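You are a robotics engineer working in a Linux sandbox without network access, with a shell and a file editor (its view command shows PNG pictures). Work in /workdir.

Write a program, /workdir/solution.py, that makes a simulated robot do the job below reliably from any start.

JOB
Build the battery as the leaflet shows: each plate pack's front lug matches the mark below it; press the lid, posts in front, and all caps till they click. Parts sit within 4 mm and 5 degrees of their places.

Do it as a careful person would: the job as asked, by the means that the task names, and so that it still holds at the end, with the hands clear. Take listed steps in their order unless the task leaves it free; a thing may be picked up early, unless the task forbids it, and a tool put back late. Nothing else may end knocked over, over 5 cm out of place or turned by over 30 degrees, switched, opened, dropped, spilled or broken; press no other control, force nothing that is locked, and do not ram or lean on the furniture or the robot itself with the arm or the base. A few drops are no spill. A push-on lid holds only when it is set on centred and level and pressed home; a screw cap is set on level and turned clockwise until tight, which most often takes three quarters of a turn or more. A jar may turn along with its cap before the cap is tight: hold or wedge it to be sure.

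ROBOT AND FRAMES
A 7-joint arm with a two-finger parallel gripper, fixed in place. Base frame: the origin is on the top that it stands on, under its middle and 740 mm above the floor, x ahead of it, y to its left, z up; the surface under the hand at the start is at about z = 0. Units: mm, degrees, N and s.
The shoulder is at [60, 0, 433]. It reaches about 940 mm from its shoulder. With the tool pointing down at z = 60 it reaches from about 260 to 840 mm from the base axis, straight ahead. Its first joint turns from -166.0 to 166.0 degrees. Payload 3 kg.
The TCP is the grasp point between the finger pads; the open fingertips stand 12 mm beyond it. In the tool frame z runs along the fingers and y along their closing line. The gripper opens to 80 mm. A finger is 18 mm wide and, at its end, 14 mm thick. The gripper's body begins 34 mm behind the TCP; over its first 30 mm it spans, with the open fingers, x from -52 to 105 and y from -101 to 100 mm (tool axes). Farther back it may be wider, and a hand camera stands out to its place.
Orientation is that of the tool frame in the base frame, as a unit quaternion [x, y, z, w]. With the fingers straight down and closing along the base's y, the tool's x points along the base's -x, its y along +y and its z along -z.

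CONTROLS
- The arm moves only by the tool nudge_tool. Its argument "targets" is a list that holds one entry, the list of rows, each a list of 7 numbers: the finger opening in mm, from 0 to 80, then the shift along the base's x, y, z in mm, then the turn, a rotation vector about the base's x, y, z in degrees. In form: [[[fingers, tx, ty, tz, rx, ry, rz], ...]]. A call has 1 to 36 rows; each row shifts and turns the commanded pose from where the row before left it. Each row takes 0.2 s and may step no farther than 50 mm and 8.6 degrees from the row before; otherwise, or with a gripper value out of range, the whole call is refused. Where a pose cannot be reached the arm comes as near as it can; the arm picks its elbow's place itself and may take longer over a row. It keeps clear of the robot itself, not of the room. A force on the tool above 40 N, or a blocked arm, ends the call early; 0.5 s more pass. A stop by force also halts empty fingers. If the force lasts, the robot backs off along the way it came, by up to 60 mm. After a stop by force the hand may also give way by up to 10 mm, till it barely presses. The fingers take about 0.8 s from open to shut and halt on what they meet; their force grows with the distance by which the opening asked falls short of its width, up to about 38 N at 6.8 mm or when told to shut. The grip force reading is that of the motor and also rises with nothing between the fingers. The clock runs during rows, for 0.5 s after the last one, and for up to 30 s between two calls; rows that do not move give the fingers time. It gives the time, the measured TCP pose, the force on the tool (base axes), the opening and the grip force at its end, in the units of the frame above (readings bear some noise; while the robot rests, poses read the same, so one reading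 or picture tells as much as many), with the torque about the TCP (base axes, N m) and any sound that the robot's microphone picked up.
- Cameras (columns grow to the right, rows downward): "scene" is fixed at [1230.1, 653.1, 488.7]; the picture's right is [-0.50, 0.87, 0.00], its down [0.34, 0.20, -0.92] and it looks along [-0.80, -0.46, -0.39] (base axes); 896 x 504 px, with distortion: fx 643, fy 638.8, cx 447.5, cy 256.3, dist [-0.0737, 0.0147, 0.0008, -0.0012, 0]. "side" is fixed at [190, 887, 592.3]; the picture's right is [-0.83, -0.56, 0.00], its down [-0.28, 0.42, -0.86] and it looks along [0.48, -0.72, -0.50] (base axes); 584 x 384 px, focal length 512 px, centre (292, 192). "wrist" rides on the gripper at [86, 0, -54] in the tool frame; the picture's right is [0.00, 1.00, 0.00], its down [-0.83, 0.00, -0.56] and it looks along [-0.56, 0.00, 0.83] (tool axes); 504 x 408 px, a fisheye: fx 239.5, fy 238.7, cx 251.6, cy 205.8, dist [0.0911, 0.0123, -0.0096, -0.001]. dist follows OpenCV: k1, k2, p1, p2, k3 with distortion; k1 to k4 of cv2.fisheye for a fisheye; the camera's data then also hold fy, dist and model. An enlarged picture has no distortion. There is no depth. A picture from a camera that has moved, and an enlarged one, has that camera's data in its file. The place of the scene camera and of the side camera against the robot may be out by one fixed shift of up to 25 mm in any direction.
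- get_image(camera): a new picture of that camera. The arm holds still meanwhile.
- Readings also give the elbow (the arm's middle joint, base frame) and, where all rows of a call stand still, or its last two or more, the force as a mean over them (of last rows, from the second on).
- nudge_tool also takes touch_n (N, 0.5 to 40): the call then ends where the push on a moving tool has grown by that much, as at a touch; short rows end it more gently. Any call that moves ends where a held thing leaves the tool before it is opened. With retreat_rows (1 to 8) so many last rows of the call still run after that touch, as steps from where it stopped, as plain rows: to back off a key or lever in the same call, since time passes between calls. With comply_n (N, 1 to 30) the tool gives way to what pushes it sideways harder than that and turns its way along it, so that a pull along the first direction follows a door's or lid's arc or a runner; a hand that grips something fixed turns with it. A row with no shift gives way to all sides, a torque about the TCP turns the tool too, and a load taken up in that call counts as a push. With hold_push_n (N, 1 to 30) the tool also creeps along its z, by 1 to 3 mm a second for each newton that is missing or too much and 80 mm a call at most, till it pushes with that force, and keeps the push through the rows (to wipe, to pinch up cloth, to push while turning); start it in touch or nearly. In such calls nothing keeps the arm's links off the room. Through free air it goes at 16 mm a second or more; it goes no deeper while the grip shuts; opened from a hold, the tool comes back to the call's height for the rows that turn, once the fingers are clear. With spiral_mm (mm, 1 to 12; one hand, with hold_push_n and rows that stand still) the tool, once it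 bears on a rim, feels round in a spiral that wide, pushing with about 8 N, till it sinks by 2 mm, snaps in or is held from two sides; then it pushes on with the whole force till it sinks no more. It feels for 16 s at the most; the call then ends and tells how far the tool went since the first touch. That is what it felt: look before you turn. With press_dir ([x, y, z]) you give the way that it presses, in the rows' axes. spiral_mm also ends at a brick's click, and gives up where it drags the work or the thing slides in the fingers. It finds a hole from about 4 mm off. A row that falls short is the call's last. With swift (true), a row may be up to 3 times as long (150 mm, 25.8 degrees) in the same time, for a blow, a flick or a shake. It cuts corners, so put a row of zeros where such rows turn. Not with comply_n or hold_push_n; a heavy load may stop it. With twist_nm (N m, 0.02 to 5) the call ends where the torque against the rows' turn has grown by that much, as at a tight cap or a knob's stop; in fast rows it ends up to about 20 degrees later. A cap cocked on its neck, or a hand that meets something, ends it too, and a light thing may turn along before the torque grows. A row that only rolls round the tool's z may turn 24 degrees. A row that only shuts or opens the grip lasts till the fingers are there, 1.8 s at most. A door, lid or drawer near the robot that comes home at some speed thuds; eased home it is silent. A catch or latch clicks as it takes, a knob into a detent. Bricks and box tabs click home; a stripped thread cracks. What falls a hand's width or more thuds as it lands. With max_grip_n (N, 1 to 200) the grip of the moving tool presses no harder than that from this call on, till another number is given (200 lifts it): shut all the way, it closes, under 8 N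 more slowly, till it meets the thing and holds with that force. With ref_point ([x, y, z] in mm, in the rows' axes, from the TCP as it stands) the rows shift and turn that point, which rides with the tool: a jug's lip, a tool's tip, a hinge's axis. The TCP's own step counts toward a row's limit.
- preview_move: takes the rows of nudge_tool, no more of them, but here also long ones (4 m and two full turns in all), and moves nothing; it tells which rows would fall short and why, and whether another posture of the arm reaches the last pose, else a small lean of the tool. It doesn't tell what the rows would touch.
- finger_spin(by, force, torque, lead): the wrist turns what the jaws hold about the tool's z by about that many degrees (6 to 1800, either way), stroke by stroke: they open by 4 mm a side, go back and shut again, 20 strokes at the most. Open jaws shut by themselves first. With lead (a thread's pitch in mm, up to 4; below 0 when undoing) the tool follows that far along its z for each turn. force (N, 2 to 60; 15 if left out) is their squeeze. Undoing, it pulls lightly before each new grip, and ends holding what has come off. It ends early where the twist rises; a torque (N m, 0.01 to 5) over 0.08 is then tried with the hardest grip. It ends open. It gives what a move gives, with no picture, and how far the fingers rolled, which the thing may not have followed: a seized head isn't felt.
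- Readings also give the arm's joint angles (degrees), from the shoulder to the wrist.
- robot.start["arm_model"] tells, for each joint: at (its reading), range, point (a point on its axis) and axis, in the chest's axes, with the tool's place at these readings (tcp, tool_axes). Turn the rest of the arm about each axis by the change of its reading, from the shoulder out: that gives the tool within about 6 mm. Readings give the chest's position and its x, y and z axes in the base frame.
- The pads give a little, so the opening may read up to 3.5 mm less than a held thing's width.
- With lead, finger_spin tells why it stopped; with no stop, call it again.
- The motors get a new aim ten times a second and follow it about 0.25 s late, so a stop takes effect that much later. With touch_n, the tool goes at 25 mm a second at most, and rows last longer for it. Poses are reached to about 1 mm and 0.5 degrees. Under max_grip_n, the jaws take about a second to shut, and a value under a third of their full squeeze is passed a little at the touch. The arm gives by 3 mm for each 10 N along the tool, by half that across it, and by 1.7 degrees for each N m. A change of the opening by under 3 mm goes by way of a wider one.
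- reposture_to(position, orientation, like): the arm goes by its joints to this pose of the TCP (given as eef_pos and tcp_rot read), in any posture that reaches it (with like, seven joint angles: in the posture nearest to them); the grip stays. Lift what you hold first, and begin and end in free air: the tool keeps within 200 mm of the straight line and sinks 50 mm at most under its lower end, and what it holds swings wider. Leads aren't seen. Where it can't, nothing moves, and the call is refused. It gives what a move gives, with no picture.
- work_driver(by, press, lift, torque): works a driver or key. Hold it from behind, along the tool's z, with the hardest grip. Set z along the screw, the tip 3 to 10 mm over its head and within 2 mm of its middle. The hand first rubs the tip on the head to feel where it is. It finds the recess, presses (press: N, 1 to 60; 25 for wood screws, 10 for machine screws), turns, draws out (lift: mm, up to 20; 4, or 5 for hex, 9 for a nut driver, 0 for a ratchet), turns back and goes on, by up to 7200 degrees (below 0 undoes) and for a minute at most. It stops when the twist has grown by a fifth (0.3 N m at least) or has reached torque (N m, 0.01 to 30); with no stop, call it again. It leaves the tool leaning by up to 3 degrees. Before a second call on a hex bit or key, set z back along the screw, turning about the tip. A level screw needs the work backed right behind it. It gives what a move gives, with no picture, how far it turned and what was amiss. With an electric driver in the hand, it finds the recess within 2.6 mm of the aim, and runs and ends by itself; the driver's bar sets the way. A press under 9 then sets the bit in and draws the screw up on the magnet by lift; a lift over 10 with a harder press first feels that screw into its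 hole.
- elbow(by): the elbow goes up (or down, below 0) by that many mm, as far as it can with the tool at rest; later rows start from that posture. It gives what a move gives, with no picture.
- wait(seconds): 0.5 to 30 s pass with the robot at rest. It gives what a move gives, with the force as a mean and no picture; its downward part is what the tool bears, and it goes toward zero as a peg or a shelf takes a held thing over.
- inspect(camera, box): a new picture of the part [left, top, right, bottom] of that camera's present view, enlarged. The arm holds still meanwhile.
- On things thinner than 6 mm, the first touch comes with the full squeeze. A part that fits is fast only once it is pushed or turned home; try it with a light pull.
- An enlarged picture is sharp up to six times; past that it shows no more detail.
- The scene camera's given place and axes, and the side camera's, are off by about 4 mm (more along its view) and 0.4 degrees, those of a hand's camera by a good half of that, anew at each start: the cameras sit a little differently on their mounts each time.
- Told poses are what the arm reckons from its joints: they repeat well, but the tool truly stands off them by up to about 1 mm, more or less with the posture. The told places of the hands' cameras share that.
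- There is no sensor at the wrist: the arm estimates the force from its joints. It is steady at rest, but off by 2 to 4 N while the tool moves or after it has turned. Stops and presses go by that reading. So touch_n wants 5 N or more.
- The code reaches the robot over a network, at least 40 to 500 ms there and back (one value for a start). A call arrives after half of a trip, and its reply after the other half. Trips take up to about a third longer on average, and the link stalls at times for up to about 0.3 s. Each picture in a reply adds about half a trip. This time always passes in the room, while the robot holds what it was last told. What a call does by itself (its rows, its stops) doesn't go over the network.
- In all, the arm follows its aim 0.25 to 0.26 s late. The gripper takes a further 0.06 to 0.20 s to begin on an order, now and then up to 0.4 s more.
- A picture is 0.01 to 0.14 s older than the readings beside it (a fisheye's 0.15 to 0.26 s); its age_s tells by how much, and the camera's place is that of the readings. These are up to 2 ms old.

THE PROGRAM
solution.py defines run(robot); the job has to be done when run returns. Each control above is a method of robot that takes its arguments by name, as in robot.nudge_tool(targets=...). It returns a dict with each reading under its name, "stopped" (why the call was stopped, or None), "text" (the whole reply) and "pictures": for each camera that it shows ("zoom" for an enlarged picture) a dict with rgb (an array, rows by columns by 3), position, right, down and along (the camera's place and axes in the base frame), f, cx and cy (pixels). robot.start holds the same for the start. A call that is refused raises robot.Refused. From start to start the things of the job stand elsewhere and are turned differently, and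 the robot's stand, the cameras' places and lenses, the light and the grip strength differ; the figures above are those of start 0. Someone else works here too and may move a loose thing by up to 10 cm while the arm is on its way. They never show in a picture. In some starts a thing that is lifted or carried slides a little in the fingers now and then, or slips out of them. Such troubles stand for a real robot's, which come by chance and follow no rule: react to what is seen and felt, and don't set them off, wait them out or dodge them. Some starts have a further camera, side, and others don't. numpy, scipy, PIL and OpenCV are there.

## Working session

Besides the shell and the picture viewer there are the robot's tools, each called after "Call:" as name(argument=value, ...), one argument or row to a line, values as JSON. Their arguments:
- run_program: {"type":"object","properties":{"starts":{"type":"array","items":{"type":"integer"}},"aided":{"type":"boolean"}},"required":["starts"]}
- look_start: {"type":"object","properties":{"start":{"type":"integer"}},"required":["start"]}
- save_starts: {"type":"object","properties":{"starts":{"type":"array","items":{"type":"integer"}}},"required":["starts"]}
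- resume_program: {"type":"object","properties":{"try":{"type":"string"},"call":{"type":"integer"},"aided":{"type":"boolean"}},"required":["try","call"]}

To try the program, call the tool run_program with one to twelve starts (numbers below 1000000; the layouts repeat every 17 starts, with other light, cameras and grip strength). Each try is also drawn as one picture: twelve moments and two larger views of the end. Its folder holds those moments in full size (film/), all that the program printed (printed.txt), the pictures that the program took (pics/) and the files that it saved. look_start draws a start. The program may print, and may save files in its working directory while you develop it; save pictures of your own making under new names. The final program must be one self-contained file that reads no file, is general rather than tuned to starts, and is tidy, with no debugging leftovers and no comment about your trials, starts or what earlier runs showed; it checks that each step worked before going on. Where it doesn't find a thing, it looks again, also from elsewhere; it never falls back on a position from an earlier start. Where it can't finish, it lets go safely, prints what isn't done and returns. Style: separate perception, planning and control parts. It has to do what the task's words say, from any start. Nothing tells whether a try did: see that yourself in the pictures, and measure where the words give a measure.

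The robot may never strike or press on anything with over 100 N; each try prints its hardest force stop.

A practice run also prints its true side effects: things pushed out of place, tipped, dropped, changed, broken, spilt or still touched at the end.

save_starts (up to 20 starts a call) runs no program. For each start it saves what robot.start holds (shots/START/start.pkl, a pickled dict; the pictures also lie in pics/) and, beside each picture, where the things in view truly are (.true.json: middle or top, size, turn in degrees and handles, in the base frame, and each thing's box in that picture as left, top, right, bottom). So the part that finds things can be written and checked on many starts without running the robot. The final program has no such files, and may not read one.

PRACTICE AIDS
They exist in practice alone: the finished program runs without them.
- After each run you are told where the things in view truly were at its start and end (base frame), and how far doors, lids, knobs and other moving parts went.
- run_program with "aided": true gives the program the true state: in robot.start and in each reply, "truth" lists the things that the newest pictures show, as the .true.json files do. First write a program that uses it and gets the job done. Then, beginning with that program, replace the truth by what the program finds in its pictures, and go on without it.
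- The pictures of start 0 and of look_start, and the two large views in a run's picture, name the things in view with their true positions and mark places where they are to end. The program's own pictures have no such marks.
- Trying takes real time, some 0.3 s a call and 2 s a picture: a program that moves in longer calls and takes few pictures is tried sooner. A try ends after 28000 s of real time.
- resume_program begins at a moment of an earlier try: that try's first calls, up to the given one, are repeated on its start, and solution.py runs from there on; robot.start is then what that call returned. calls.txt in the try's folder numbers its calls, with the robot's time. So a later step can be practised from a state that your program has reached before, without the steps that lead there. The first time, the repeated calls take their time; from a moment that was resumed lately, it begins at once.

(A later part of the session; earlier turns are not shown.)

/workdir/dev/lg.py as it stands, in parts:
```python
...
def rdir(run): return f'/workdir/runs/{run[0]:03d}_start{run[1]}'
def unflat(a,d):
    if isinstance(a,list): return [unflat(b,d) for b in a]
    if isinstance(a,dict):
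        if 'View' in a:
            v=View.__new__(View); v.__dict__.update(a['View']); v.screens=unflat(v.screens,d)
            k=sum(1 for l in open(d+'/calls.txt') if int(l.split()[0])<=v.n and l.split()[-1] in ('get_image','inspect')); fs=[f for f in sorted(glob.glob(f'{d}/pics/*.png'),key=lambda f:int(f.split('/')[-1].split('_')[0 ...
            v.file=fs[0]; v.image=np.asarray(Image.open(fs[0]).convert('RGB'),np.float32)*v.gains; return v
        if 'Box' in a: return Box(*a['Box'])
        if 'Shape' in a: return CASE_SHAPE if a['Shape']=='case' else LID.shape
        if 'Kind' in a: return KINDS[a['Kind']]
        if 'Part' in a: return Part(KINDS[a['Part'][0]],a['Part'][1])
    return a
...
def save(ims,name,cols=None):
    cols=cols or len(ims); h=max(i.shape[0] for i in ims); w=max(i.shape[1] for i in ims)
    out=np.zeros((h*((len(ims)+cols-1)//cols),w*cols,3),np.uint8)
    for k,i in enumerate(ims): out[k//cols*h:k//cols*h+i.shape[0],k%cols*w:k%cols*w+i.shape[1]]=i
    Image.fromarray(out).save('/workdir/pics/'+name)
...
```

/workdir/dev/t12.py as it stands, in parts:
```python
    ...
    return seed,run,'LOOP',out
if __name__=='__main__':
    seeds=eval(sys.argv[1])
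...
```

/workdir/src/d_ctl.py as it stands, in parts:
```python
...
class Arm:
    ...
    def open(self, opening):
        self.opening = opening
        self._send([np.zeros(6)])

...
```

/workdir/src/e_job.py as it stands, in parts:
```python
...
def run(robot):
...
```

Call:
run_program(
  starts=[63,64,65,66,67,68,69,70,71,72],
)

```text
start 63: the program ran to its end; ended at 509 s after 319 calls; force stops 0; side effects: none; picture: runs/035_start63/film.png
truly, at the start (base frame, mm): plate pack middle [835.0, 105.0, 57.0], turned 180.0 degrees; plate pack middle [785.0, 105.0, 57.0], turned 180.0 degrees; plate pack middle [735.0, 105.0, 57.0], turned 180.0 degrees; plate pack middle [385.0, 105.0, 57.0], turned 0.0 degrees; plate pack middle [335.0, 105.0, 57.0], turned 0.0 degrees; plate pack middle [285.0, 105.0, 57.0], turned 0.0 degrees; battery lid middle [763.0, 325.0, 22.0], turned 85.0 degrees; vent cap middle [335.0, 260.0, 21.0], turned 180.0 degrees; vent cap middle [295.0, 260.0, 21.0], turned 180.0 degrees; vent cap middle [255.0, 260.0, 21.0], turned 180.0 degrees; vent cap middle [335.0, 220.0, 21.0], turned 180.0 degrees; vent cap middle [295.0, 220.0, 21.0], turned 180.0 degrees; vent cap middle [255.0, 220.0, 21.0], turned 180.0 degrees; plus post cap middle [508.0, 307.0, 10.0], turned -115.0 degrees; battery case middle [560.0, 205.0, 52.0], turned 180.0 degrees; leaflet middle [650.0, -150.0, 133.0], turned 178.0 degrees
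truly, at the end (base frame, mm): plate pack middle [622.0, 205.0, 62.0], turned 180.0 degrees; plate pack middle [573.0, 205.0, 62.0], turned -180.0 degrees; plate pack middle [524.0, 205.0, 62.0], turned -180.0 degrees; plate pack middle [499.0, 205.0, 62.0], turned 0.0 degrees; plate pack middle [548.0, 205.0, 62.0], turned 0.0 degrees; plate pack middle [597.0, 205.0, 62.0], turned 0.0 degrees; battery lid middle [561.0, 206.0, 111.0], turned 180.0 degrees; vent cap middle [524.0, 206.0, 136.0], turned 165.0 degrees; vent cap middle [573.0, 206.0, 136.0], turned 165.0 degrees; vent cap middle [622.0, 206.0, 136.0], turned 150.0 degrees; vent cap middle [500.0, 206.0, 136.0], turned 165.0 degrees; vent cap middle [549.0, 206.0, 136.0], turned 165.0 degrees; vent cap middle [598.0, 206.0, 136.0], turned 165.0 degrees; plus post cap middle [619.0, 239.0, 129.0], turned 35.0 degrees; battery case middle [560.0, 205.0, 52.0], turned 180.0 degrees; leaflet middle [650.0, -150.0, 133.0], turned 178.0 degrees

start 64: the program ran to its end; ended at 541 s after 324 calls; force stops 0; side effects: none; picture: runs/035_start64/film.png
truly, at the start (base frame, mm): plate pack middle [799.0, 382.0, 57.0], turned -135.0 degrees; plate pack middle [764.0, 346.0, 57.0], turned -135.0 degrees; plate pack middle [728.0, 311.0, 57.0], turned -135.0 degrees; plate pack middle [481.0, 64.0, 57.0], turned 45.0 degrees; plate pack middle [445.0, 28.0, 57.0], turned 45.0 degrees; plate pack middle [410.0, -7.0, 57.0], turned 45.0 degrees; battery lid middle [686.0, 564.0, 22.0], turned -127.0 degrees; vent cap middle [336.0, 138.0, 21.0], turned -135.0 degrees; vent cap middle [308.0, 110.0, 21.0], turned -135.0 degrees; vent cap middle [279.0, 81.0, 21.0], turned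 -135.0 degrees; vent cap middle [364.0, 110.0, 21.0], turned -135.0 degrees; vent cap middle [336.0, 81.0, 21.0], turned -135.0 degrees; vent cap middle [308.0, 53.0, 21.0], turned -135.0 degrees; plus post cap middle [413.0, 377.0, 10.0], turned 179.0 degrees; battery case middle [534.0, 258.0, 52.0], turned -135.0 degrees
truly, at the end (base frame, mm): plate pack middle [578.0, 302.0, 62.0], turned -135.0 degrees; plate pack middle [542.0, 266.0, 62.0], turned -135.0 degrees; plate pack middle [509.0, 233.0, 62.0], turned -135.0 degrees; plate pack middle [492.0, 215.0, 62.0], turned 45.0 degrees; plate pack middle [527.0, 250.0, 62.0], turned 45.0 degrees; plate pack middle [560.0, 284.0, 62.0], turned 45.0 degrees; battery lid middle [535.0, 258.0, 111.0], turned -135.0 degrees; vent cap middle [509.0, 232.0, 136.0], turned -150.0 degrees; vent cap middle [543.0, 267.0, 136.0], turned -150.0 degrees; vent cap middle [578.0, 302.0, 136.0], turned -135.0 degrees; vent cap middle [491.0, 215.0, 136.0], turned -135.0 degrees; vent cap middle [526.0, 250.0, 136.0], turned -135.0 degrees; vent cap middle [561.0, 284.0, 136.0], turned -135.0 degrees; plus post cap middle [552.0, 323.0, 129.0], turned 89.0 degrees; battery case middle [534.0, 258.0, 52.0], turned -135.0 degrees; leaflet middle [729.0, -33.0, 133.0], turned -133.0 degrees

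start 65: the program ran to its end; ended at 621 s after 319 calls; force stops 0; side effects: none; picture: runs/035_start65/film.png
truly, at the start (base frame, mm): plate pack middle [835.0, 105.0, 57.0], turned 180.0 degrees; plate pack middle [785.0, 105.0, 57.0], turned 180.0 degrees; plate pack middle [735.0, 105.0, 57.0], turned 180.0 degrees; plate pack middle [385.0, 105.0, 57.0], turned 0.0 degrees; plate pack middle [335.0, 105.0, 57.0], turned 0.0 degrees; plate pack middle [285.0, 105.0, 57.0], turned 0.0 degrees; battery lid middle [847.0, 286.0, 22.0], turned 43.0 degrees; vent cap middle [335.0, 260.0, 21.0], turned 180.0 degrees; vent cap middle [295.0, 260.0, 21.0], turned 180.0 degrees; vent cap middle [255.0, 260.0, 21.0], turned 180.0 degrees; vent cap middle [335.0, 220.0, 21.0], turned 180.0 degrees; vent cap middle [295.0, 220.0, 21.0], turned 180.0 degrees; vent cap middle [255.0, 220.0, 21.0], turned 180.0 degrees; plus post cap middle [421.0, 182.0, 10.0], turned 158.0 degrees; battery case middle [560.0, 205.0, 52.0], turned 180.0 degrees; leaflet middle [608.0, -120.0, 133.0], turned 174.0 degrees
truly, at the end (base frame, mm): plate pack middle [622.0, 206.0, 62.0], turned 180.0 degrees; plate pack middle [573.0, 206.0, 62.0], turned 180.0 degrees; plate pack middle [524.0, 206.0, 62.0], turned 180.0 degrees; plate pack middle [500.0, 205.0, 62.0], turned 0.0 degrees; plate pack middle [549.0, 205.0, 62.0], turned 0.0 degrees; plate pack middle [597.0, 205.0, 62.0], turned 0.0 degrees; battery lid middle [561.0, 205.0, 112.0], turned 180.0 degrees; vent cap middle [524.0, 205.0, 136.0], turned 165.0 degrees; vent cap middle [573.0, 205.0, 136.0], turned 165.0 degrees; vent cap middle [622.0, 205.0, 136.0], turned 150.0 degrees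; vent cap middle [499.0, 205.0, 136.0], turned 165.0 degrees; vent cap middle [548.0, 205.0, 136.0], turned 165.0 degrees; vent cap middle [597.0, 205.0, 136.0], turned 165.0 degrees; plus post cap middle [619.0, 238.0, 129.0], turned -142.0 degrees; battery case middle [560.0, 205.0, 52.0], turned 180.0 degrees; leaflet middle [608.0, -120.0, 133.0], turned 174.0 degrees

start 66: the program ran to its end; ended at 633 s after 311 calls; force stops 0; side effects: none; picture: runs/035_start66/film.png
truly, at the start (base frame, mm): plate pack middle [215.0, 345.0, 57.0], turned 0.0 degrees; plate pack middle [265.0, 345.0, 57.0], turned 0.0 degrees; plate pack middle [315.0, 345.0, 57.0], turned 0.0 degrees; plate pack middle [665.0, 345.0, 57.0], turned 180.0 degrees; plate pack middle [715.0, 345.0, 57.0], turned 180.0 degrees; plate pack middle [765.0, 345.0, 57.0], turned 180.0 degrees; battery lid middle [375.0, 102.0, 22.0], turned 8.0 degrees; vent cap middle [715.0, 190.0, 21.0], turned 0.0 degrees; vent cap middle [755.0, 190.0, 21.0], turned 0.0 degrees; vent cap middle [795.0, 190.0, 21.0], turned 0.0 degrees; vent cap middle [715.0, 230.0, 21.0], turned 0.0 degrees; vent cap middle [755.0, 230.0, 21.0], turned 0.0 degrees; vent cap middle [795.0, 230.0, 21.0], turned 0.0 degrees; plus post cap middle [535.0, 81.0, 10.0], turned 20.0 degrees; battery case middle [490.0, 245.0, 52.0], turned 0.0 degrees; leaflet middle [499.0, 554.0, 133.0], turned -10.0 degrees
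truly, at the end (base frame, mm): plate pack middle [528.0, 244.0, 62.0], turned 0.0 degrees; plate pack middle [479.0, 244.0, 62.0], turned 0.0 degrees; plate pack middle [429.0, 244.0, 62.0], turned 0.0 degrees; plate pack middle [454.0, 245.0, 62.0], turned -180.0 degrees; plate pack middle [503.0, 245.0, 62.0], turned -180.0 degrees; plate pack middle [551.0, 245.0, 62.0], turned 180.0 degrees; battery lid middle [491.0, 245.0, 111.0], turned 0.0 degrees; vent cap middle [454.0, 245.0, 136.0], turned 16.0 degrees; vent cap middle [503.0, 245.0, 136.0], turned 19.0 degrees; vent cap middle [552.0, 245.0, 136.0], turned 16.0 degrees; vent cap middle [430.0, 245.0, 136.0], turned 15.0 degrees; vent cap middle [479.0, 245.0, 136.0], turned 16.0 degrees; vent cap middle [528.0, 245.0, 136.0], turned 19.0 degrees; plus post cap middle [433.0, 212.0, 129.0], turned -71.0 degrees; battery case middle [490.0, 245.0, 52.0], turned 0.0 degrees; leaflet middle [499.0, 554.0, 133.0], turned -10.0 degrees

start 67: the program ran to its end; ended at 690 s after 383 calls; force stops 0; side effects: none; picture: runs/035_start67/film.png
truly, at the start (base frame, mm): plate pack middle [215.0, 345.0, 57.0], turned 0.0 degrees; plate pack middle [265.0, 345.0, 57.0], turned 0.0 degrees; plate pack middle [315.0, 345.0, 57.0], turned 0.0 degrees; plate pack middle [665.0, 345.0, 57.0], turned 180.0 degrees; plate pack middle [715.0, 345.0, 57.0], turned 180.0 degrees; plate pack middle [765.0, 345.0, 57.0], turned 180.0 degrees; battery lid middle [395.0, 82.0, 22.0], turned 100.0 degrees; vent cap middle [715.0, 190.0, 21.0], turned 0.0 degrees; vent cap middle [755.0, 190.0, 21.0], turned 0.0 degrees; vent cap middle [795.0, 190.0, 21.0], turned 0.0 degrees; vent cap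 middle [715.0, 230.0, 21.0], turned 0.0 degrees; vent cap middle [755.0, 230.0, 21.0], turned 0.0 degrees; vent cap middle [795.0, 230.0, 21.0], turned 0.0 degrees; plus post cap middle [579.0, 123.0, 10.0], turned -3.0 degrees; battery case middle [490.0, 245.0, 52.0], turned 0.0 degrees
truly, at the end (base frame, mm): plate pack middle [527.0, 245.0, 62.0], turned 0.0 degrees; plate pack middle [478.0, 245.0, 62.0], turned 0.0 degrees; plate pack middle [430.0, 245.0, 62.0], turned 0.0 degrees; plate pack middle [454.0, 245.0, 62.0], turned -180.0 degrees; plate pack middle [502.0, 246.0, 62.0], turned -180.0 degrees; plate pack middle [551.0, 245.0, 62.0], turned 180.0 degrees; battery lid middle [490.0, 245.0, 112.0], turned 0.0 degrees; vent cap middle [454.0, 245.0, 136.0], turned 15.0 degrees; vent cap middle [503.0, 245.0, 136.0], turned 18.0 degrees; vent cap middle [552.0, 245.0, 136.0], turned 15.0 degrees; vent cap middle [429.0, 245.0, 136.0], turned 15.0 degrees; vent cap middle [478.0, 245.0, 136.0], turned 15.0 degrees; vent cap middle [527.0, 245.0, 136.0], turned 15.0 degrees; plus post cap middle [432.0, 212.0, 129.0], turned 13.0 degrees; battery case middle [490.0, 245.0, 52.0], turned 0.0 degrees

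start 68: the program ran to its end; ended at 605 s after 330 calls; force stops 0; side effects: none; picture: runs/035_start68/film.png
truly, at the start (base frame, mm): plate pack middle [835.0, 105.0, 57.0], turned 180.0 degrees; plate pack middle [785.0, 105.0, 57.0], turned 180.0 degrees; plate pack middle [735.0, 105.0, 57.0], turned 180.0 degrees; plate pack middle [385.0, 105.0, 57.0], turned 0.0 degrees; plate pack middle [335.0, 105.0, 57.0], turned 0.0 degrees; plate pack middle [285.0, 105.0, 57.0], turned 0.0 degrees; battery lid middle [665.0, 380.0, 22.0], turned 87.0 degrees; vent cap middle [335.0, 260.0, 21.0], turned 180.0 degrees; vent cap middle [295.0, 260.0, 21.0], turned 180.0 degrees; vent cap middle [255.0, 260.0, 21.0], turned 180.0 degrees; vent cap middle [335.0, 220.0, 21.0], turned 180.0 degrees; vent cap middle [295.0, 220.0, 21.0], turned 180.0 degrees; vent cap middle [255.0, 220.0, 21.0], turned 180.0 degrees; plus post cap middle [493.0, 359.0, 10.0], turned 172.0 degrees; leaflet middle [471.0, -106.0, 133.0], turned 167.0 degrees; battery case middle [560.0, 205.0, 52.0], turned 180.0 degrees
truly, at the end (base frame, mm): plate pack middle [621.0, 205.0, 62.0], turned 180.0 degrees; plate pack middle [573.0, 205.0, 62.0], turned 180.0 degrees; plate pack middle [524.0, 205.0, 62.0], turned 180.0 degrees; plate pack middle [500.0, 205.0, 62.0], turned 0.0 degrees; plate pack middle [549.0, 205.0, 62.0], turned 0.0 degrees; plate pack middle [597.0, 205.0, 62.0], turned 0.0 degrees; battery lid middle [561.0, 205.0, 112.0], turned 180.0 degrees; vent cap middle [524.0, 205.0, 136.0], turned 165.0 degrees; vent cap middle [573.0, 205.0, 136.0], turned -171.0 degrees; vent cap middle [622.0, 205.0, 136.0], turned 150.0 degrees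; vent cap middle [500.0, 205.0, 136.0], turned 165.0 degrees; vent cap middle [549.0, 205.0, 136.0], turned 165.0 degrees; vent cap middle [598.0, 205.0, 136.0], turned 165.0 degrees; plus post cap middle [619.0, 238.0, 129.0], turned -159.0 degrees; battery case middle [560.0, 205.0, 52.0], turned 180.0 degrees; leaflet middle [471.0, -106.0, 133.0], turned 167.0 degrees

start 69: the program ran to its end; ended at 541 s after 344 calls; force stops 0; side effects: none; picture: runs/035_start69/film.png
truly, at the start (base frame, mm): plate pack middle [835.0, 105.0, 57.0], turned 180.0 degrees; plate pack middle [785.0, 105.0, 57.0], turned 180.0 degrees; plate pack middle [735.0, 105.0, 57.0], turned 180.0 degrees; plate pack middle [385.0, 105.0, 57.0], turned 0.0 degrees; plate pack middle [335.0, 105.0, 57.0], turned 0.0 degrees; plate pack middle [285.0, 105.0, 57.0], turned 0.0 degrees; battery lid middle [781.0, 306.0, 22.0], turned 149.0 degrees; vent cap middle [335.0, 260.0, 21.0], turned 180.0 degrees; vent cap middle [295.0, 260.0, 21.0], turned 180.0 degrees; vent cap middle [255.0, 260.0, 21.0], turned 180.0 degrees; vent cap middle [335.0, 220.0, 21.0], turned 180.0 degrees; vent cap middle [295.0, 220.0, 21.0], turned 180.0 degrees; vent cap middle [255.0, 220.0, 21.0], turned 180.0 degrees; plus post cap middle [417.0, 209.0, 10.0], turned -171.0 degrees; battery case middle [560.0, 205.0, 52.0], turned 180.0 degrees
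truly, at the end (base frame, mm): plate pack middle [621.0, 205.0, 62.0], turned 180.0 degrees; plate pack middle [572.0, 205.0, 62.0], turned -180.0 degrees; plate pack middle [524.0, 205.0, 62.0], turned -180.0 degrees; plate pack middle [499.0, 205.0, 62.0], turned 0.0 degrees; plate pack middle [548.0, 206.0, 62.0], turned 0.0 degrees; plate pack middle [597.0, 205.0, 62.0], turned 0.0 degrees; battery lid middle [561.0, 205.0, 112.0], turned 180.0 degrees; vent cap middle [524.0, 205.0, 136.0], turned 151.0 degrees; vent cap middle [573.0, 205.0, 136.0], turned 165.0 degrees; vent cap middle [622.0, 205.0, 136.0], turned 150.0 degrees; vent cap middle [499.0, 205.0, 136.0], turned 165.0 degrees; vent cap middle [548.0, 205.0, 136.0], turned 165.0 degrees; vent cap middle [597.0, 205.0, 136.0], turned 165.0 degrees; plus post cap middle [619.0, 238.0, 129.0], turned -32.0 degrees; battery case middle [560.0, 205.0, 52.0], turned -180.0 degrees; leaflet middle [661.0, -141.0, 133.0], turned -174.0 degrees

start 70: the program ran to its end; ended at 635 s after 317 calls; force stops 0; side effects: none; picture: runs/035_start70/film.png
truly, at the start (base frame, mm): plate pack middle [835.0, 105.0, 57.0], turned 180.0 degrees; plate pack middle [785.0, 105.0, 57.0], turned 180.0 degrees; plate pack middle [735.0, 105.0, 57.0], turned 180.0 degrees; plate pack middle [385.0, 105.0, 57.0], turned 0.0 degrees; plate pack middle [335.0, 105.0, 57.0], turned 0.0 degrees; plate pack middle [285.0, 105.0, 57.0], turned 0.0 degrees; battery lid middle [746.0, 340.0, 22.0], turned -92.0 degrees; vent cap middle [335.0, 260.0, 21.0], turned 180.0 degrees; vent cap middle [295.0, 260.0, 21.0], turned 180.0 degrees; vent cap middle [255.0, 260.0, 21.0], turned 180.0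 degrees; vent cap middle [335.0, 220.0, 21.0], turned 180.0 degrees; vent cap middle [295.0, 220.0, 21.0], turned 180.0 degrees; vent cap middle [255.0, 220.0, 21.0], turned 180.0 degrees; plus post cap middle [540.0, 377.0, 10.0], turned -26.0 degrees; battery case middle [560.0, 205.0, 52.0], turned 180.0 degrees; leaflet middle [599.0, -145.0, 133.0], turned 176.0 degrees
truly, at the end (base frame, mm): plate pack middle [621.0, 205.0, 62.0], turned 180.0 degrees; plate pack middle [573.0, 205.0, 62.0], turned -180.0 degrees; plate pack middle [524.0, 206.0, 62.0], turned 180.0 degrees; plate pack middle [500.0, 205.0, 62.0], turned 0.0 degrees; plate pack middle [548.0, 205.0, 62.0], turned 0.0 degrees; plate pack middle [597.0, 205.0, 62.0], turned 0.0 degrees; battery lid middle [561.0, 205.0, 111.0], turned -180.0 degrees; vent cap middle [524.0, 205.0, 136.0], turned 165.0 degrees; vent cap middle [573.0, 205.0, 136.0], turned 165.0 degrees; vent cap middle [622.0, 205.0, 136.0], turned 150.0 degrees; vent cap middle [499.0, 205.0, 136.0], turned 165.0 degrees; vent cap middle [548.0, 205.0, 136.0], turned 165.0 degrees; vent cap middle [597.0, 205.0, 136.0], turned 165.0 degrees; plus post cap middle [619.0, 238.0, 129.0], turned -12.0 degrees; battery case middle [560.0, 205.0, 52.0], turned 180.0 degrees; leaflet middle [599.0, -145.0, 133.0], turned 176.0 degrees

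start 71: the program ran to its end; ended at 526 s after 324 calls; force stops 0; side effects: none; picture: runs/035_start71/film.png
truly, at the start (base frame, mm): plate pack middle [835.0, 105.0, 57.0], turned 180.0 degrees; plate pack middle [785.0, 105.0, 57.0], turned 180.0 degrees; plate pack middle [735.0, 105.0, 57.0], turned 180.0 degrees; plate pack middle [385.0, 105.0, 57.0], turned 0.0 degrees; plate pack middle [335.0, 105.0, 57.0], turned 0.0 degrees; plate pack middle [285.0, 105.0, 57.0], turned 0.0 degrees; battery lid middle [788.0, 374.0, 22.0], turned 76.0 degrees; vent cap middle [335.0, 260.0, 21.0], turned 180.0 degrees; vent cap middle [295.0, 260.0, 21.0], turned 180.0 degrees; vent cap middle [255.0, 260.0, 21.0], turned 180.0 degrees; vent cap middle [335.0, 220.0, 21.0], turned 180.0 degrees; vent cap middle [295.0, 220.0, 21.0], turned 180.0 degrees; vent cap middle [255.0, 220.0, 21.0], turned 180.0 degrees; plus post cap middle [482.0, 341.0, 10.0], turned 147.0 degrees; battery case middle [560.0, 205.0, 52.0], turned 180.0 degrees
truly, at the end (base frame, mm): plate pack middle [622.0, 205.0, 62.0], turned 180.0 degrees; plate pack middle [572.0, 205.0, 62.0], turned 180.0 degrees; plate pack middle [524.0, 206.0, 62.0], turned 180.0 degrees; plate pack middle [500.0, 206.0, 62.0], turned 0.0 degrees; plate pack middle [548.0, 205.0, 62.0], turned 0.0 degrees; plate pack middle [598.0, 204.0, 62.0], turned 0.0 degrees; battery lid middle [561.0, 205.0, 111.0], turned -180.0 degrees; vent cap middle [524.0, 205.0, 136.0], turned -170.0 degrees; vent cap middle [573.0, 205.0, 136.0], turned 165.0 degrees; vent cap middle [622.0, 205.0, 136.0], turned 150.0 degrees; vent cap middle [499.0, 205.0, 136.0], turned 165.0 degrees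; vent cap middle [548.0, 205.0, 136.0], turned 165.0 degrees; vent cap middle [597.0, 205.0, 136.0], turned 165.0 degrees; plus post cap middle [619.0, 238.0, 129.0], turned -63.0 degrees; battery case middle [560.0, 205.0, 52.0], turned -180.0 degrees; leaflet middle [647.0, -148.0, 133.0], turned 178.0 degrees

start 72: the program ran to its end; ended at 509 s after 318 calls; force stops 0; side effects: none; picture: runs/035_start72/film.png
truly, at the start (base frame, mm): plate pack middle [835.0, 105.0, 57.0], turned 180.0 degrees; plate pack middle [785.0, 105.0, 57.0], turned 180.0 degrees; plate pack middle [735.0, 105.0, 57.0], turned 180.0 degrees; plate pack middle [385.0, 105.0, 57.0], turned 0.0 degrees; plate pack middle [335.0, 105.0, 57.0], turned 0.0 degrees; plate pack middle [285.0, 105.0, 57.0], turned 0.0 degrees; battery lid middle [781.0, 274.0, 22.0], turned -53.0 degrees; vent cap middle [335.0, 260.0, 21.0], turned 180.0 degrees; vent cap middle [295.0, 260.0, 21.0], turned 180.0 degrees; vent cap middle [255.0, 260.0, 21.0], turned 180.0 degrees; vent cap middle [335.0, 220.0, 21.0], turned 180.0 degrees; vent cap middle [295.0, 220.0, 21.0], turned 180.0 degrees; vent cap middle [255.0, 220.0, 21.0], turned 180.0 degrees; plus post cap middle [442.0, 333.0, 10.0], turned 105.0 degrees; battery case middle [560.0, 205.0, 52.0], turned 180.0 degrees
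truly, at the end (base frame, mm): plate pack middle [622.0, 206.0, 62.0], turned 180.0 degrees; plate pack middle [573.0, 206.0, 62.0], turned 180.0 degrees; plate pack middle [525.0, 205.0, 62.0], turned -180.0 degrees; plate pack middle [500.0, 205.0, 62.0], turned 0.0 degrees; plate pack middle [549.0, 205.0, 62.0], turned 0.0 degrees; plate pack middle [597.0, 205.0, 62.0], turned 0.0 degrees; battery lid middle [561.0, 205.0, 111.0], turned -180.0 degrees; vent cap middle [524.0, 205.0, 136.0], turned 165.0 degrees; vent cap middle [573.0, 205.0, 136.0], turned 165.0 degrees; vent cap middle [622.0, 205.0, 136.0], turned 151.0 degrees; vent cap middle [499.0, 205.0, 136.0], turned 165.0 degrees; vent cap middle [548.0, 205.0, 136.0], turned 165.0 degrees; vent cap middle [597.0, 205.0, 136.0], turned 165.0 degrees; plus post cap middle [619.0, 238.0, 129.0], turned 105.0 degrees; battery case middle [560.0, 205.0, 52.0], turned 180.0 degrees; leaflet middle [571.0, -99.0, 133.0], turned 175.0 degrees
```

```bash
cd /workdir && cp solution.py dev/solution_035.py && for d in runs/035_start*; do echo "$d: $(cat $d/printed.txt | wc -c) bytes printed; $(grep -c get_image $d/calls.txt) wide pics; $(grep -c inspect $d/calls.txt) zooms; $(grep -c preview $d/calls.txt) previews"; done; ls runs/035_start67 runs/035_start67/film; grep get_image runs/035_start67/calls.txt | tr '\n' ';'; grep get_image runs/035_start69/calls.txt | tr '\n' ';'
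```

```text
runs/035_start63: 0 bytes printed; 10 wide pics; 56 zooms; 14 previews
runs/035_start64: 0 bytes printed; 10 wide pics; 56 zooms; 14 previews
runs/035_start65: 0 bytes printed; 10 wide pics; 56 zooms; 14 previews
runs/035_start66: 0 bytes printed; 10 wide pics; 56 zooms; 14 previews
runs/035_start67: 0 bytes printed; 22 wide pics; 66 zooms; 16 previews
runs/035_start68: 0 bytes printed; 10 wide pics; 59 zooms; 14 previews
runs/035_start69: 0 bytes printed; 16 wide pics; 61 zooms; 15 previews
runs/035_start70: 0 bytes printed; 10 wide pics; 56 zooms; 14 previews
runs/035_start71: 0 bytes printed; 10 wide pics; 56 zooms; 14 previews
runs/035_start72: 0 bytes printed; 10 wide pics; 56 zooms; 14 previews
runs/035_start67:
calls.txt
film
film.png
pics
printed.txt
solution.py

runs/035_start67/film:
00_0s.png
01_21s.png
02_59s.png
03_87s.png
04_122s.png
05_156s.png
06_227s.png
07_292s.png
08_362s.png
09_450s.png
10_615s.png
11_690s.png
1 0.1 s get_image;2 0.6 s get_image;3 0.9 s get_image;6 6.7 s get_image;16 26.5 s get_image;18 29.2 s get_image;21 33.5 s get_image;23 36.8 s get_image;25 39.7 s get_image;27 42.9 s get_image;120 212.1 s get_image;122 214.8 s get_image;125 219.2 s get_image;128 223.8 s get_image;130 226.8 s get_image;132 229.9 s get_image;197 365.6 s get_image;199 368.2 s get_image;202 372.6 s get_image;205 377.3 s get_image;207 380.2 s get_image;209 383.4 s get_image;1 0.1 s get_image;2 0.2 s get_image;3 0.3 s get_image;6 5.0 s get_image;15 21.4 s get_image;17 23.7 s get_image;19 26.0 s get_image;21 28.9 s get_image;23 31.4 s get_image;25 34.3 s get_image;300 467.1 s get_image;302 469.4 s get_image;304 471.7 s get_image;306 474.6 s get_image;308 477.1 s get_image;310 479.8 s get_image;
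```

View /workdir/runs/035_start67/film.png

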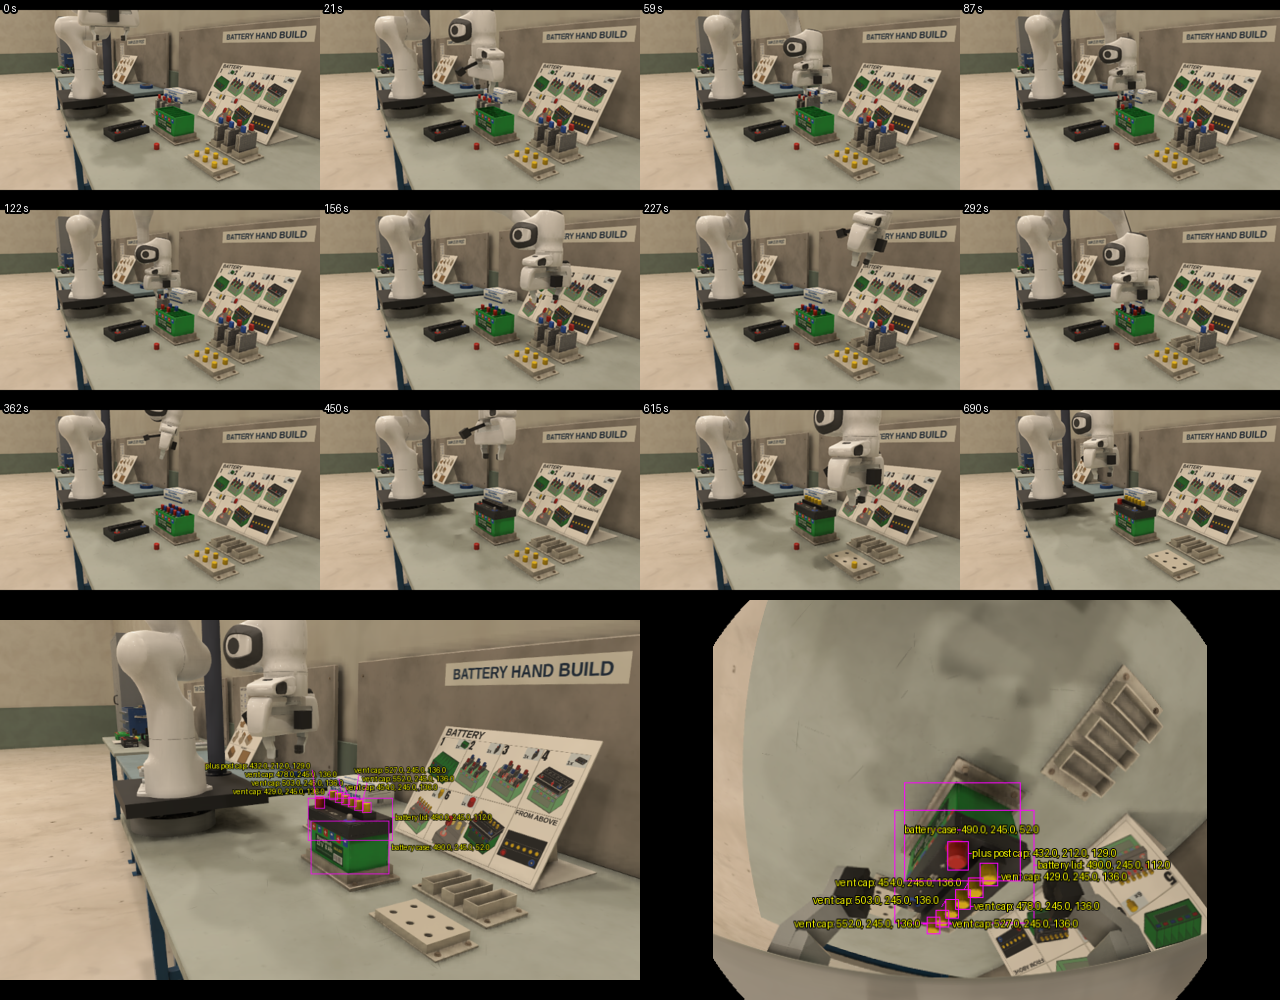

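```bash
cd /workdir && sed -n '92,120p' runs/035_start67/calls.txt | awk '{printf "%s:%s:%s ",$1,$2,substr($4,1,3)}'; echo; sed -n '132,150p' runs/035_start67/calls.txt | awk '{printf "%s:%s:%s ",$1,$2,substr($4,1,3)}'; echo; sed -n '172,232p' runs/035_start67/calls.txt | awk '{printf "%s:%s:%s ",$1,$2,substr($4,1,3)}'; echo; sed -n '285,322p' runs/035_start69/calls.txt | awk '{printf "%s:%s:%s ",$1,$2,substr($4,1,3)}'; cat > dev/pk.py <<'E'
from lg import *
def pic(run,n):
    d=rdir(run); k=sum(1 for l in open(d+'/calls.txt') if int(l.split()[0])<=n and l.split()[-1] in ('get_image','inspect'))
    f=[f for f in sorted(glob.glob(f'{d}/pics/*.png'),key=lambda f:int(f.split('/')[-1].split('_')[0])) if '/000_' not in f][k-1]
    im=Image.open(f).convert('RGB'); im.thumbnail((400,330)); a=np.array(im); cv2.putText(a,f'{run[1]}#{n}',(4,18),0,0.6,(255,0,255),2); return a
def zooms(run,a,b): return [pic(run,int(l.split()[0])) for l in open(rdir(run)+'/calls.txt') if a<=int(l.split()[0])<=b and 'inspect' in l]
if __name__=='__main__': save(sum([zooms((r,s),a,b) for r,s,a,b in eval(sys.argv[1])],[]),'z.png',4)
E
cd dev; python3 pk.py "[(35,67,96,120),(35,67,176,196),(35,69,290,320)]"
```

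```text
92:162.4:nud 93:164.0:nud 94:166.1:nud 95:169.5:nud 96:170.8:rep 97:171.1:ins 98:172.4:nud 99:174.1:nud 100:181.3:nud 101:182.6:nud 102:183.9:nud 103:185.6:nud 104:185.9:pre 105:189.1:nud 106:189.3:ins 107:190.8:nud 108:191.0:ins 109:192.7:nud 110:194.6:nud 111:196.2:nud 112:198.4:nud 113:200.5:nud 114:201.8:nud 115:202.9:nud 116:204.7:nud 117:209.1:nud 118:210.3:rep 119:211.9:nud 120:212.1:get 
132:229.9:get 133:234.9:nud 134:235.2:ins 135:238.6:nud 136:238.8:ins 137:244.4:nud 138:246.1:rep 139:246.3:ins 140:260.1:pre 141:266.0:nud 142:267.6:rep 143:267.8:ins 144:269.4:nud 145:269.6:ins 146:271.3:nud 147:273.3:nud 148:274.9:nud 149:277.1:nud 150:280.4:nud 
172:324.1:nud 173:325.4:nud 174:326.6:nud 175:328.3:nud 176:332.5:nud 177:333.9:nud 178:334.1:ins 179:337.4:nud 180:337.6:ins 181:339.0:pre 182:342.3:nud 183:342.8:ins 184:344.7:nud 185:345.0:ins 186:346.9:nud 187:348.8:nud 188:349.9:nud 189:352.1:nud 190:354.7:nud 191:356.0:nud 192:357.2:nud 193:359.0:nud 194:362.3:nud 195:363.8:rep 196:365.4:nud 197:365.6:get 198:368.0:nud 199:368.2:get 200:370.9:nud 201:372.3:rep 202:372.6:get 203:375.7:nud 204:377.1:rep 205:377.3:get 206:379.9:nud 207:380.2:get 208:383.1:nud 209:383.4:get 210:388.0:nud 211:388.3:ins 212:391.2:nud 213:392.7:rep 214:393.0:ins 215:397.0:nud 216:397.3:ins 217:403.8:pre 218:406.3:nud 219:406.6:ins 220:408.5:nud 221:408.7:ins 222:410.5:nud 223:412.5:nud 224:413.6:nud 225:415.7:nud 226:420.7:nud 227:420.9:ins 228:422.7:nud 229:424.4:nud 230:427.5:nud 231:430.2:nud 232:431.6:nud 
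285:443.6:nud 286:445.2:nud 287:449.9:nud 288:451.1:nud 289:451.2:ins 290:454.2:nud 291:454.2:ins 292:455.4:pre 293:457.6:nud 294:457.6:ins 295:459.8:nud 296:459.9:ins 297:461.5:nud 298:465.9:nud 299:467.1:nud 300:467.1:get 301:469.4:nud 302:469.4:get 303:471.7:nud 304:471.7:get 305:474.6:nud 306:474.6:get 307:477.0:nud 308:477.1:get 309:479.7:nud 310:479.8:get 311:483.4:nud 312:483.4:ins 313:486.4:nud 314:486.5:ins 315:490.4:nud 316:491.9:rep 317:491.9:ins 318:493.6:pre 319:501.5:nud 320:503.3:rep 321:503.4:ins 322:505.4:nud 
```

View /workdir/pics/z.png

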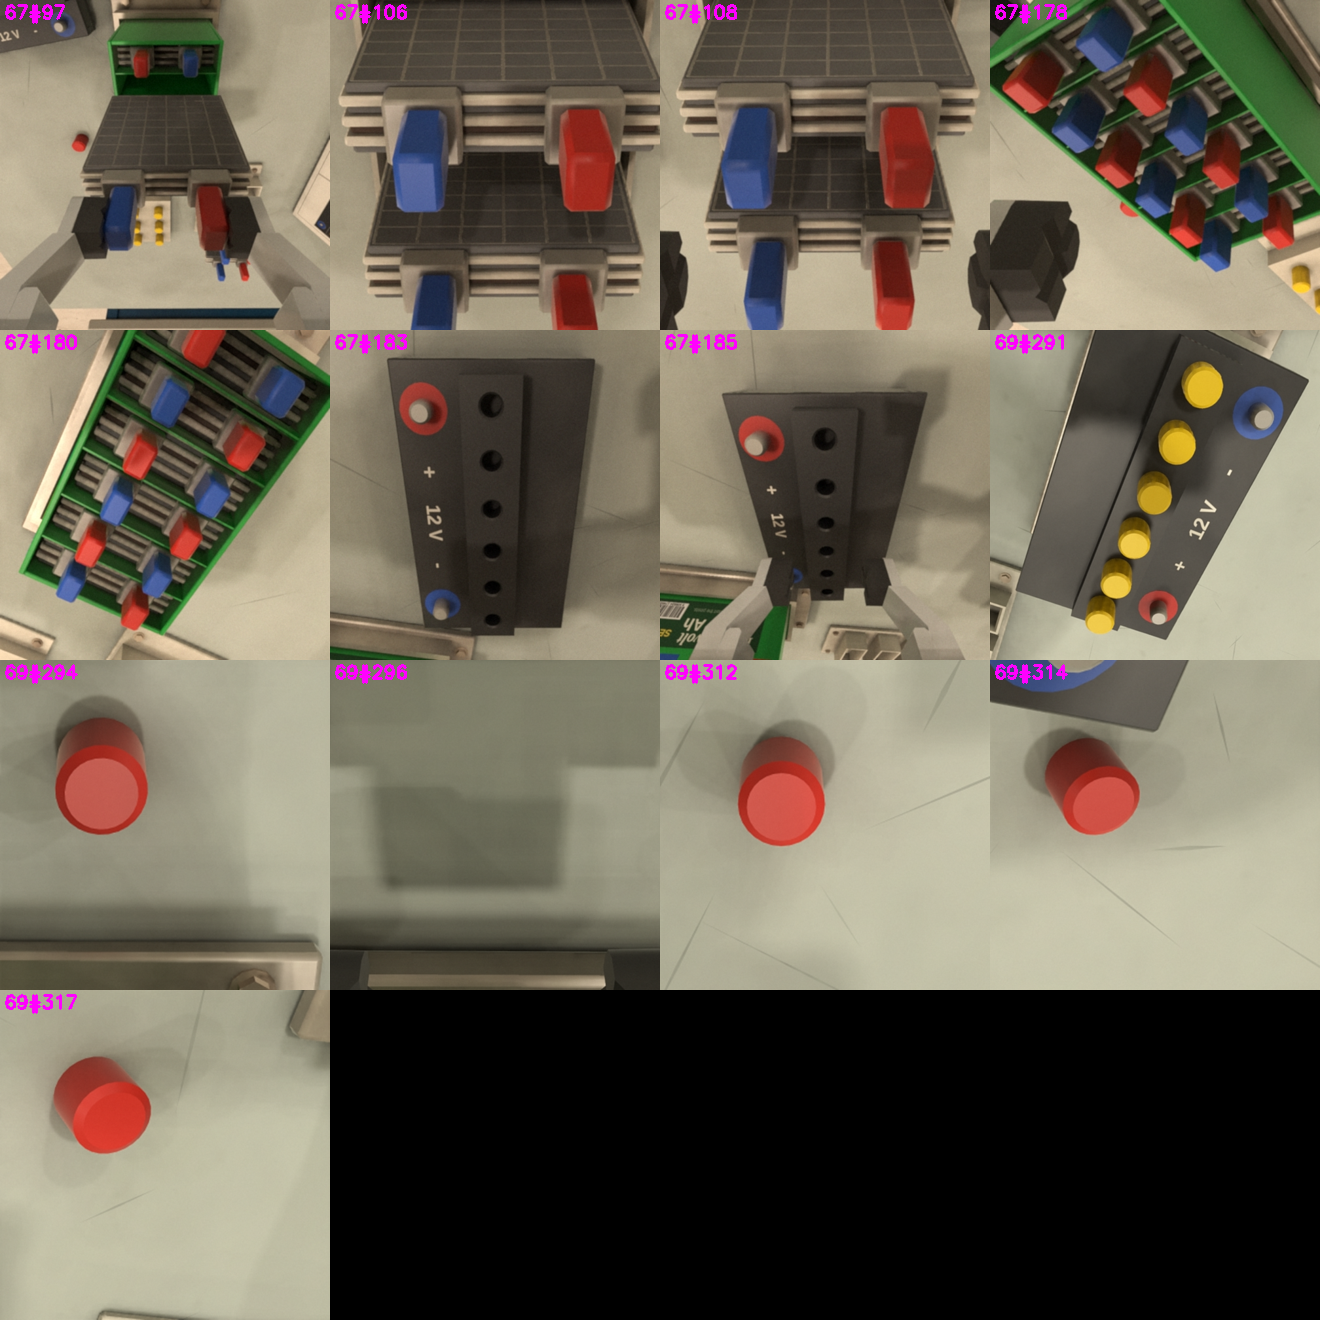

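```bash
cd /workdir && for s in 68 70; do grep -E "inspect|preview" runs/035_start$s/calls.txt | awk '{printf "%s%s ",$1,substr($4,1,1)}'; echo; done; cd dev; python3 pk.py "[(35,67,133,140),(35,67,210,217),(35,68,26,36)]"
```

```text
7i 9i 11i 13i 28i 30i 33i 34p 37i 39i 45i 54p 56i 58i 64i 71p 73i 75i 81i 90i 92i 93p 95i 97i 103i 111p 113i 115i 121i 128p 130i 132i 138i 148i 150i 151p 154i 156i 163i 178i 180i 181p 183i 185i 191i 200p 202i 204i 210i 219p 222i 224i 230i 240p 243i 245i 251i 261p 263i 265i 271i 281p 283i 285i 291i 303i 305i 306p 308i 310i 316i 328i 330i 
7i 9i 11i 13i 27p 29i 31i 37i 45p 47i 49i 55i 62p 64i 66i 72i 81i 83i 84p 86i 88i 94i 101p 103i 105i 111i 118p 120i 122i 128i 138i 140i 141p 143i 145i 151i 165i 167i 168p 170i 172i 178i 188p 190i 192i 198i 208p 210i 212i 218i 228p 231i 233i 239i 249p 251i 253i 259i 269p 271i 273i 279i 291i 293i 294p 296i 298i 304i 315i 317i 
```

View /workdir/pics/z.png

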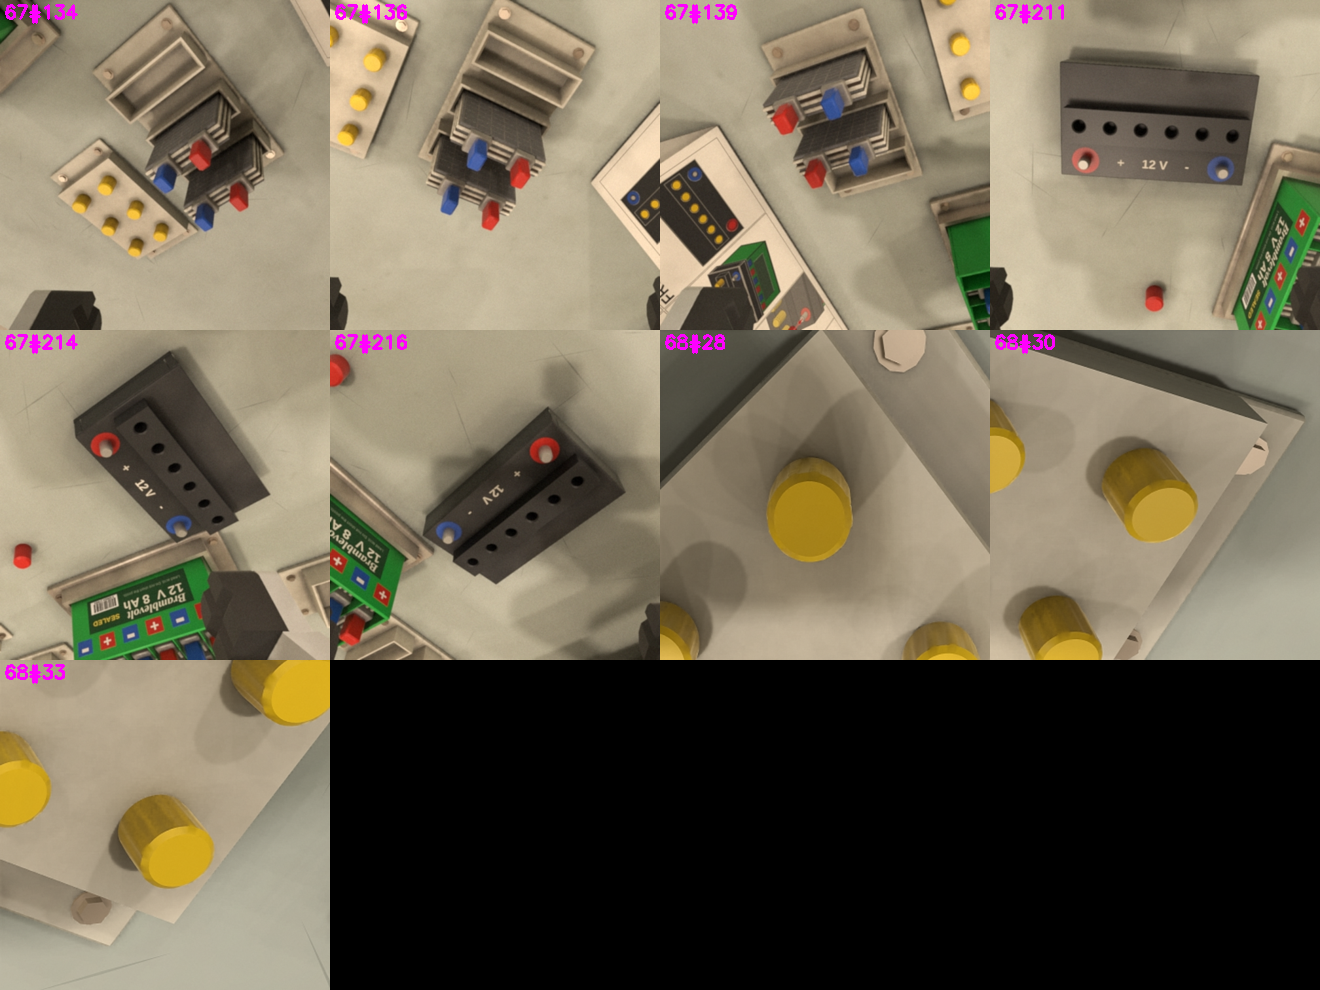

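```bash
cd /workdir && printf 'def run(robot):\n    print(robot.start["text"][:900])\n' > solution.py
```

```text
(no output)
```

Call:
resume_program(
  try="035_start67",
  call=113,
)

```text
start 67: the program ran to its end; ended at 201 s after 0 calls; force stops 0; side effects: none; picture: runs/036_start67/film.png
truly, at the start (base frame, mm): plate pack middle [215.0, 345.0, 57.0], turned 0.0 degrees; plate pack middle [265.0, 345.0, 57.0], turned 0.0 degrees; plate pack middle [315.0, 345.0, 57.0], turned 0.0 degrees; plate pack middle [665.0, 345.0, 57.0], turned 180.0 degrees; plate pack middle [715.0, 345.0, 57.0], turned 180.0 degrees; plate pack middle [765.0, 345.0, 57.0], turned 180.0 degrees; battery lid middle [395.0, 82.0, 22.0], turned 100.0 degrees; vent cap middle [715.0, 190.0, 21.0], turned 0.0 degrees; vent cap middle [755.0, 190.0, 21.0], turned 0.0 degrees; vent cap middle [795.0, 190.0, 21.0], turned 0.0 degrees; vent cap middle [715.0, 230.0, 21.0], turned 0.0 degrees; vent cap middle [755.0, 230.0, 21.0], turned 0.0 degrees; vent cap middle [795.0, 230.0, 21.0], turned 0.0 degrees; plus post cap middle [579.0, 123.0, 10.0], turned -3.0 degrees; battery case middle [490.0, 245.0, 52.0], turned 0.0 degrees
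truly, at the end (base frame, mm): plate pack middle [528.0, 245.0, 63.0], turned 0.0 degrees; plate pack middle [479.0, 245.0, 62.0], turned 0.0 degrees; plate pack middle [430.0, 245.0, 62.0], turned 0.0 degrees; plate pack middle [454.0, 245.0, 62.0], turned 180.0 degrees; plate pack middle [716.0, 345.0, 57.0], turned 180.0 degrees; plate pack middle [765.0, 345.0, 57.0], turned 180.0 degrees; battery lid middle [395.0, 82.0, 22.0], turned 100.0 degrees; vent cap middle [715.0, 190.0, 21.0], turned 0.0 degrees; vent cap middle [755.0, 190.0, 21.0], turned 0.0 degrees; vent cap middle [795.0, 190.0, 21.0], turned 0.0 degrees; vent cap middle [715.0, 230.0, 21.0], turned 0.0 degrees; vent cap middle [755.0, 230.0, 21.0], turned 0.0 degrees; vent cap middle [795.0, 230.0, 21.0], turned 0.0 degrees; plus post cap middle [579.0, 123.0, 10.0], turned -3.0 degrees; battery case middle [491.0, 245.0, 52.0], turned 0.0 degrees; leaflet middle [541.0, 574.0, 133.0], turned -2.0 degrees
time: 200.5
eef_pos: [646.6, 314.5, 229.2]
tcp_rot: [0.005, 1.0, 0.003, 0.004]
ft_force: [0.5, 0.3, -2.0]
moment: [-0.18, -0.06, 0.01]
finger_gap: 0.0
grasp_force: 26.2
joint angles: [29.9, 34.1, -1.9, 100.8, 1.6, 44.5, 27.8]
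elbow: [273.9, 120.1, 648.0]
joints allow a turn about the tool's z of: [120.0, -260.0]
chest position: [0.0, -0.3, 433.0]
chest axes: [[1.0, 0.0, 0.0], [0.0, 1.0, 0.0], [0.0, 0.0, 1.0]]
stopped in row 7: the held thing left the tool; the commanded pose is now the measured one
```

Call:
resume_program(
  try="035_start67",
  call=190,
)

```text
start 67: the program ran to its end; ended at 357 s after 0 calls; force stops 0; side effects: build lid is still touched; picture: runs/037_start67/film.png
truly, at the start (base frame, mm): plate pack middle [215.0, 345.0, 57.0], turned 0.0 degrees; plate pack middle [265.0, 345.0, 57.0], turned 0.0 degrees; plate pack middle [315.0, 345.0, 57.0], turned 0.0 degrees; plate pack middle [665.0, 345.0, 57.0], turned 180.0 degrees; plate pack middle [715.0, 345.0, 57.0], turned 180.0 degrees; plate pack middle [765.0, 345.0, 57.0], turned 180.0 degrees; battery lid middle [395.0, 82.0, 22.0], turned 100.0 degrees; vent cap middle [715.0, 190.0, 21.0], turned 0.0 degrees; vent cap middle [755.0, 190.0, 21.0], turned 0.0 degrees; vent cap middle [795.0, 190.0, 21.0], turned 0.0 degrees; vent cap middle [715.0, 230.0, 21.0], turned 0.0 degrees; vent cap middle [755.0, 230.0, 21.0], turned 0.0 degrees; vent cap middle [795.0, 230.0, 21.0], turned 0.0 degrees; plus post cap middle [579.0, 123.0, 10.0], turned -3.0 degrees; battery case middle [490.0, 245.0, 52.0], turned 0.0 degrees
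truly, at the end (base frame, mm): plate pack middle [528.0, 245.0, 62.0], turned 0.0 degrees; plate pack middle [479.0, 245.0, 62.0], turned 0.0 degrees; plate pack middle [430.0, 245.0, 62.0], turned 0.0 degrees; plate pack middle [454.0, 245.0, 62.0], turned 180.0 degrees; plate pack middle [502.0, 246.0, 62.0], turned -180.0 degrees; plate pack middle [551.0, 245.0, 62.0], turned 180.0 degrees; battery lid middle [534.0, 245.0, 149.0], turned 0.0 degrees; vent cap middle [715.0, 190.0, 21.0], turned 0.0 degrees; vent cap middle [755.0, 190.0, 21.0], turned 0.0 degrees; vent cap middle [795.0, 190.0, 21.0], turned 0.0 degrees; vent cap middle [715.0, 230.0, 21.0], turned 0.0 degrees; vent cap middle [755.0, 230.0, 21.0], turned 0.0 degrees; vent cap middle [795.0, 230.0, 21.0], turned 0.0 degrees; plus post cap middle [579.0, 123.0, 10.0], turned -3.0 degrees; battery case middle [491.0, 245.0, 52.0], turned 0.0 degrees; leaflet middle [541.0, 574.0, 133.0], turned -2.0 degrees
time: 357.0
eef_pos: [534.9, 245.5, 170.7]
tcp_rot: [0.002, 1.0, -0.001, 0.0]
ft_force: [-0.5, 2.0, -5.1]
moment: [-0.06, -0.28, 0.06]
finger_gap: 27.8
grasp_force: 33.7
joint angles: [38.6, 24.7, -10.3, 129.7, 9.5, 26.3, 21.0]
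elbow: [229.9, 117.1, 686.0]
joints allow a turn about the tool's z of: [130.0, -280.0]
chest position: [0.1, -0.2, 433.0]
chest axes: [[1.0, 0.0, 0.0], [0.0, 1.0, 0.0], [0.0, 0.0, 1.0]]
```

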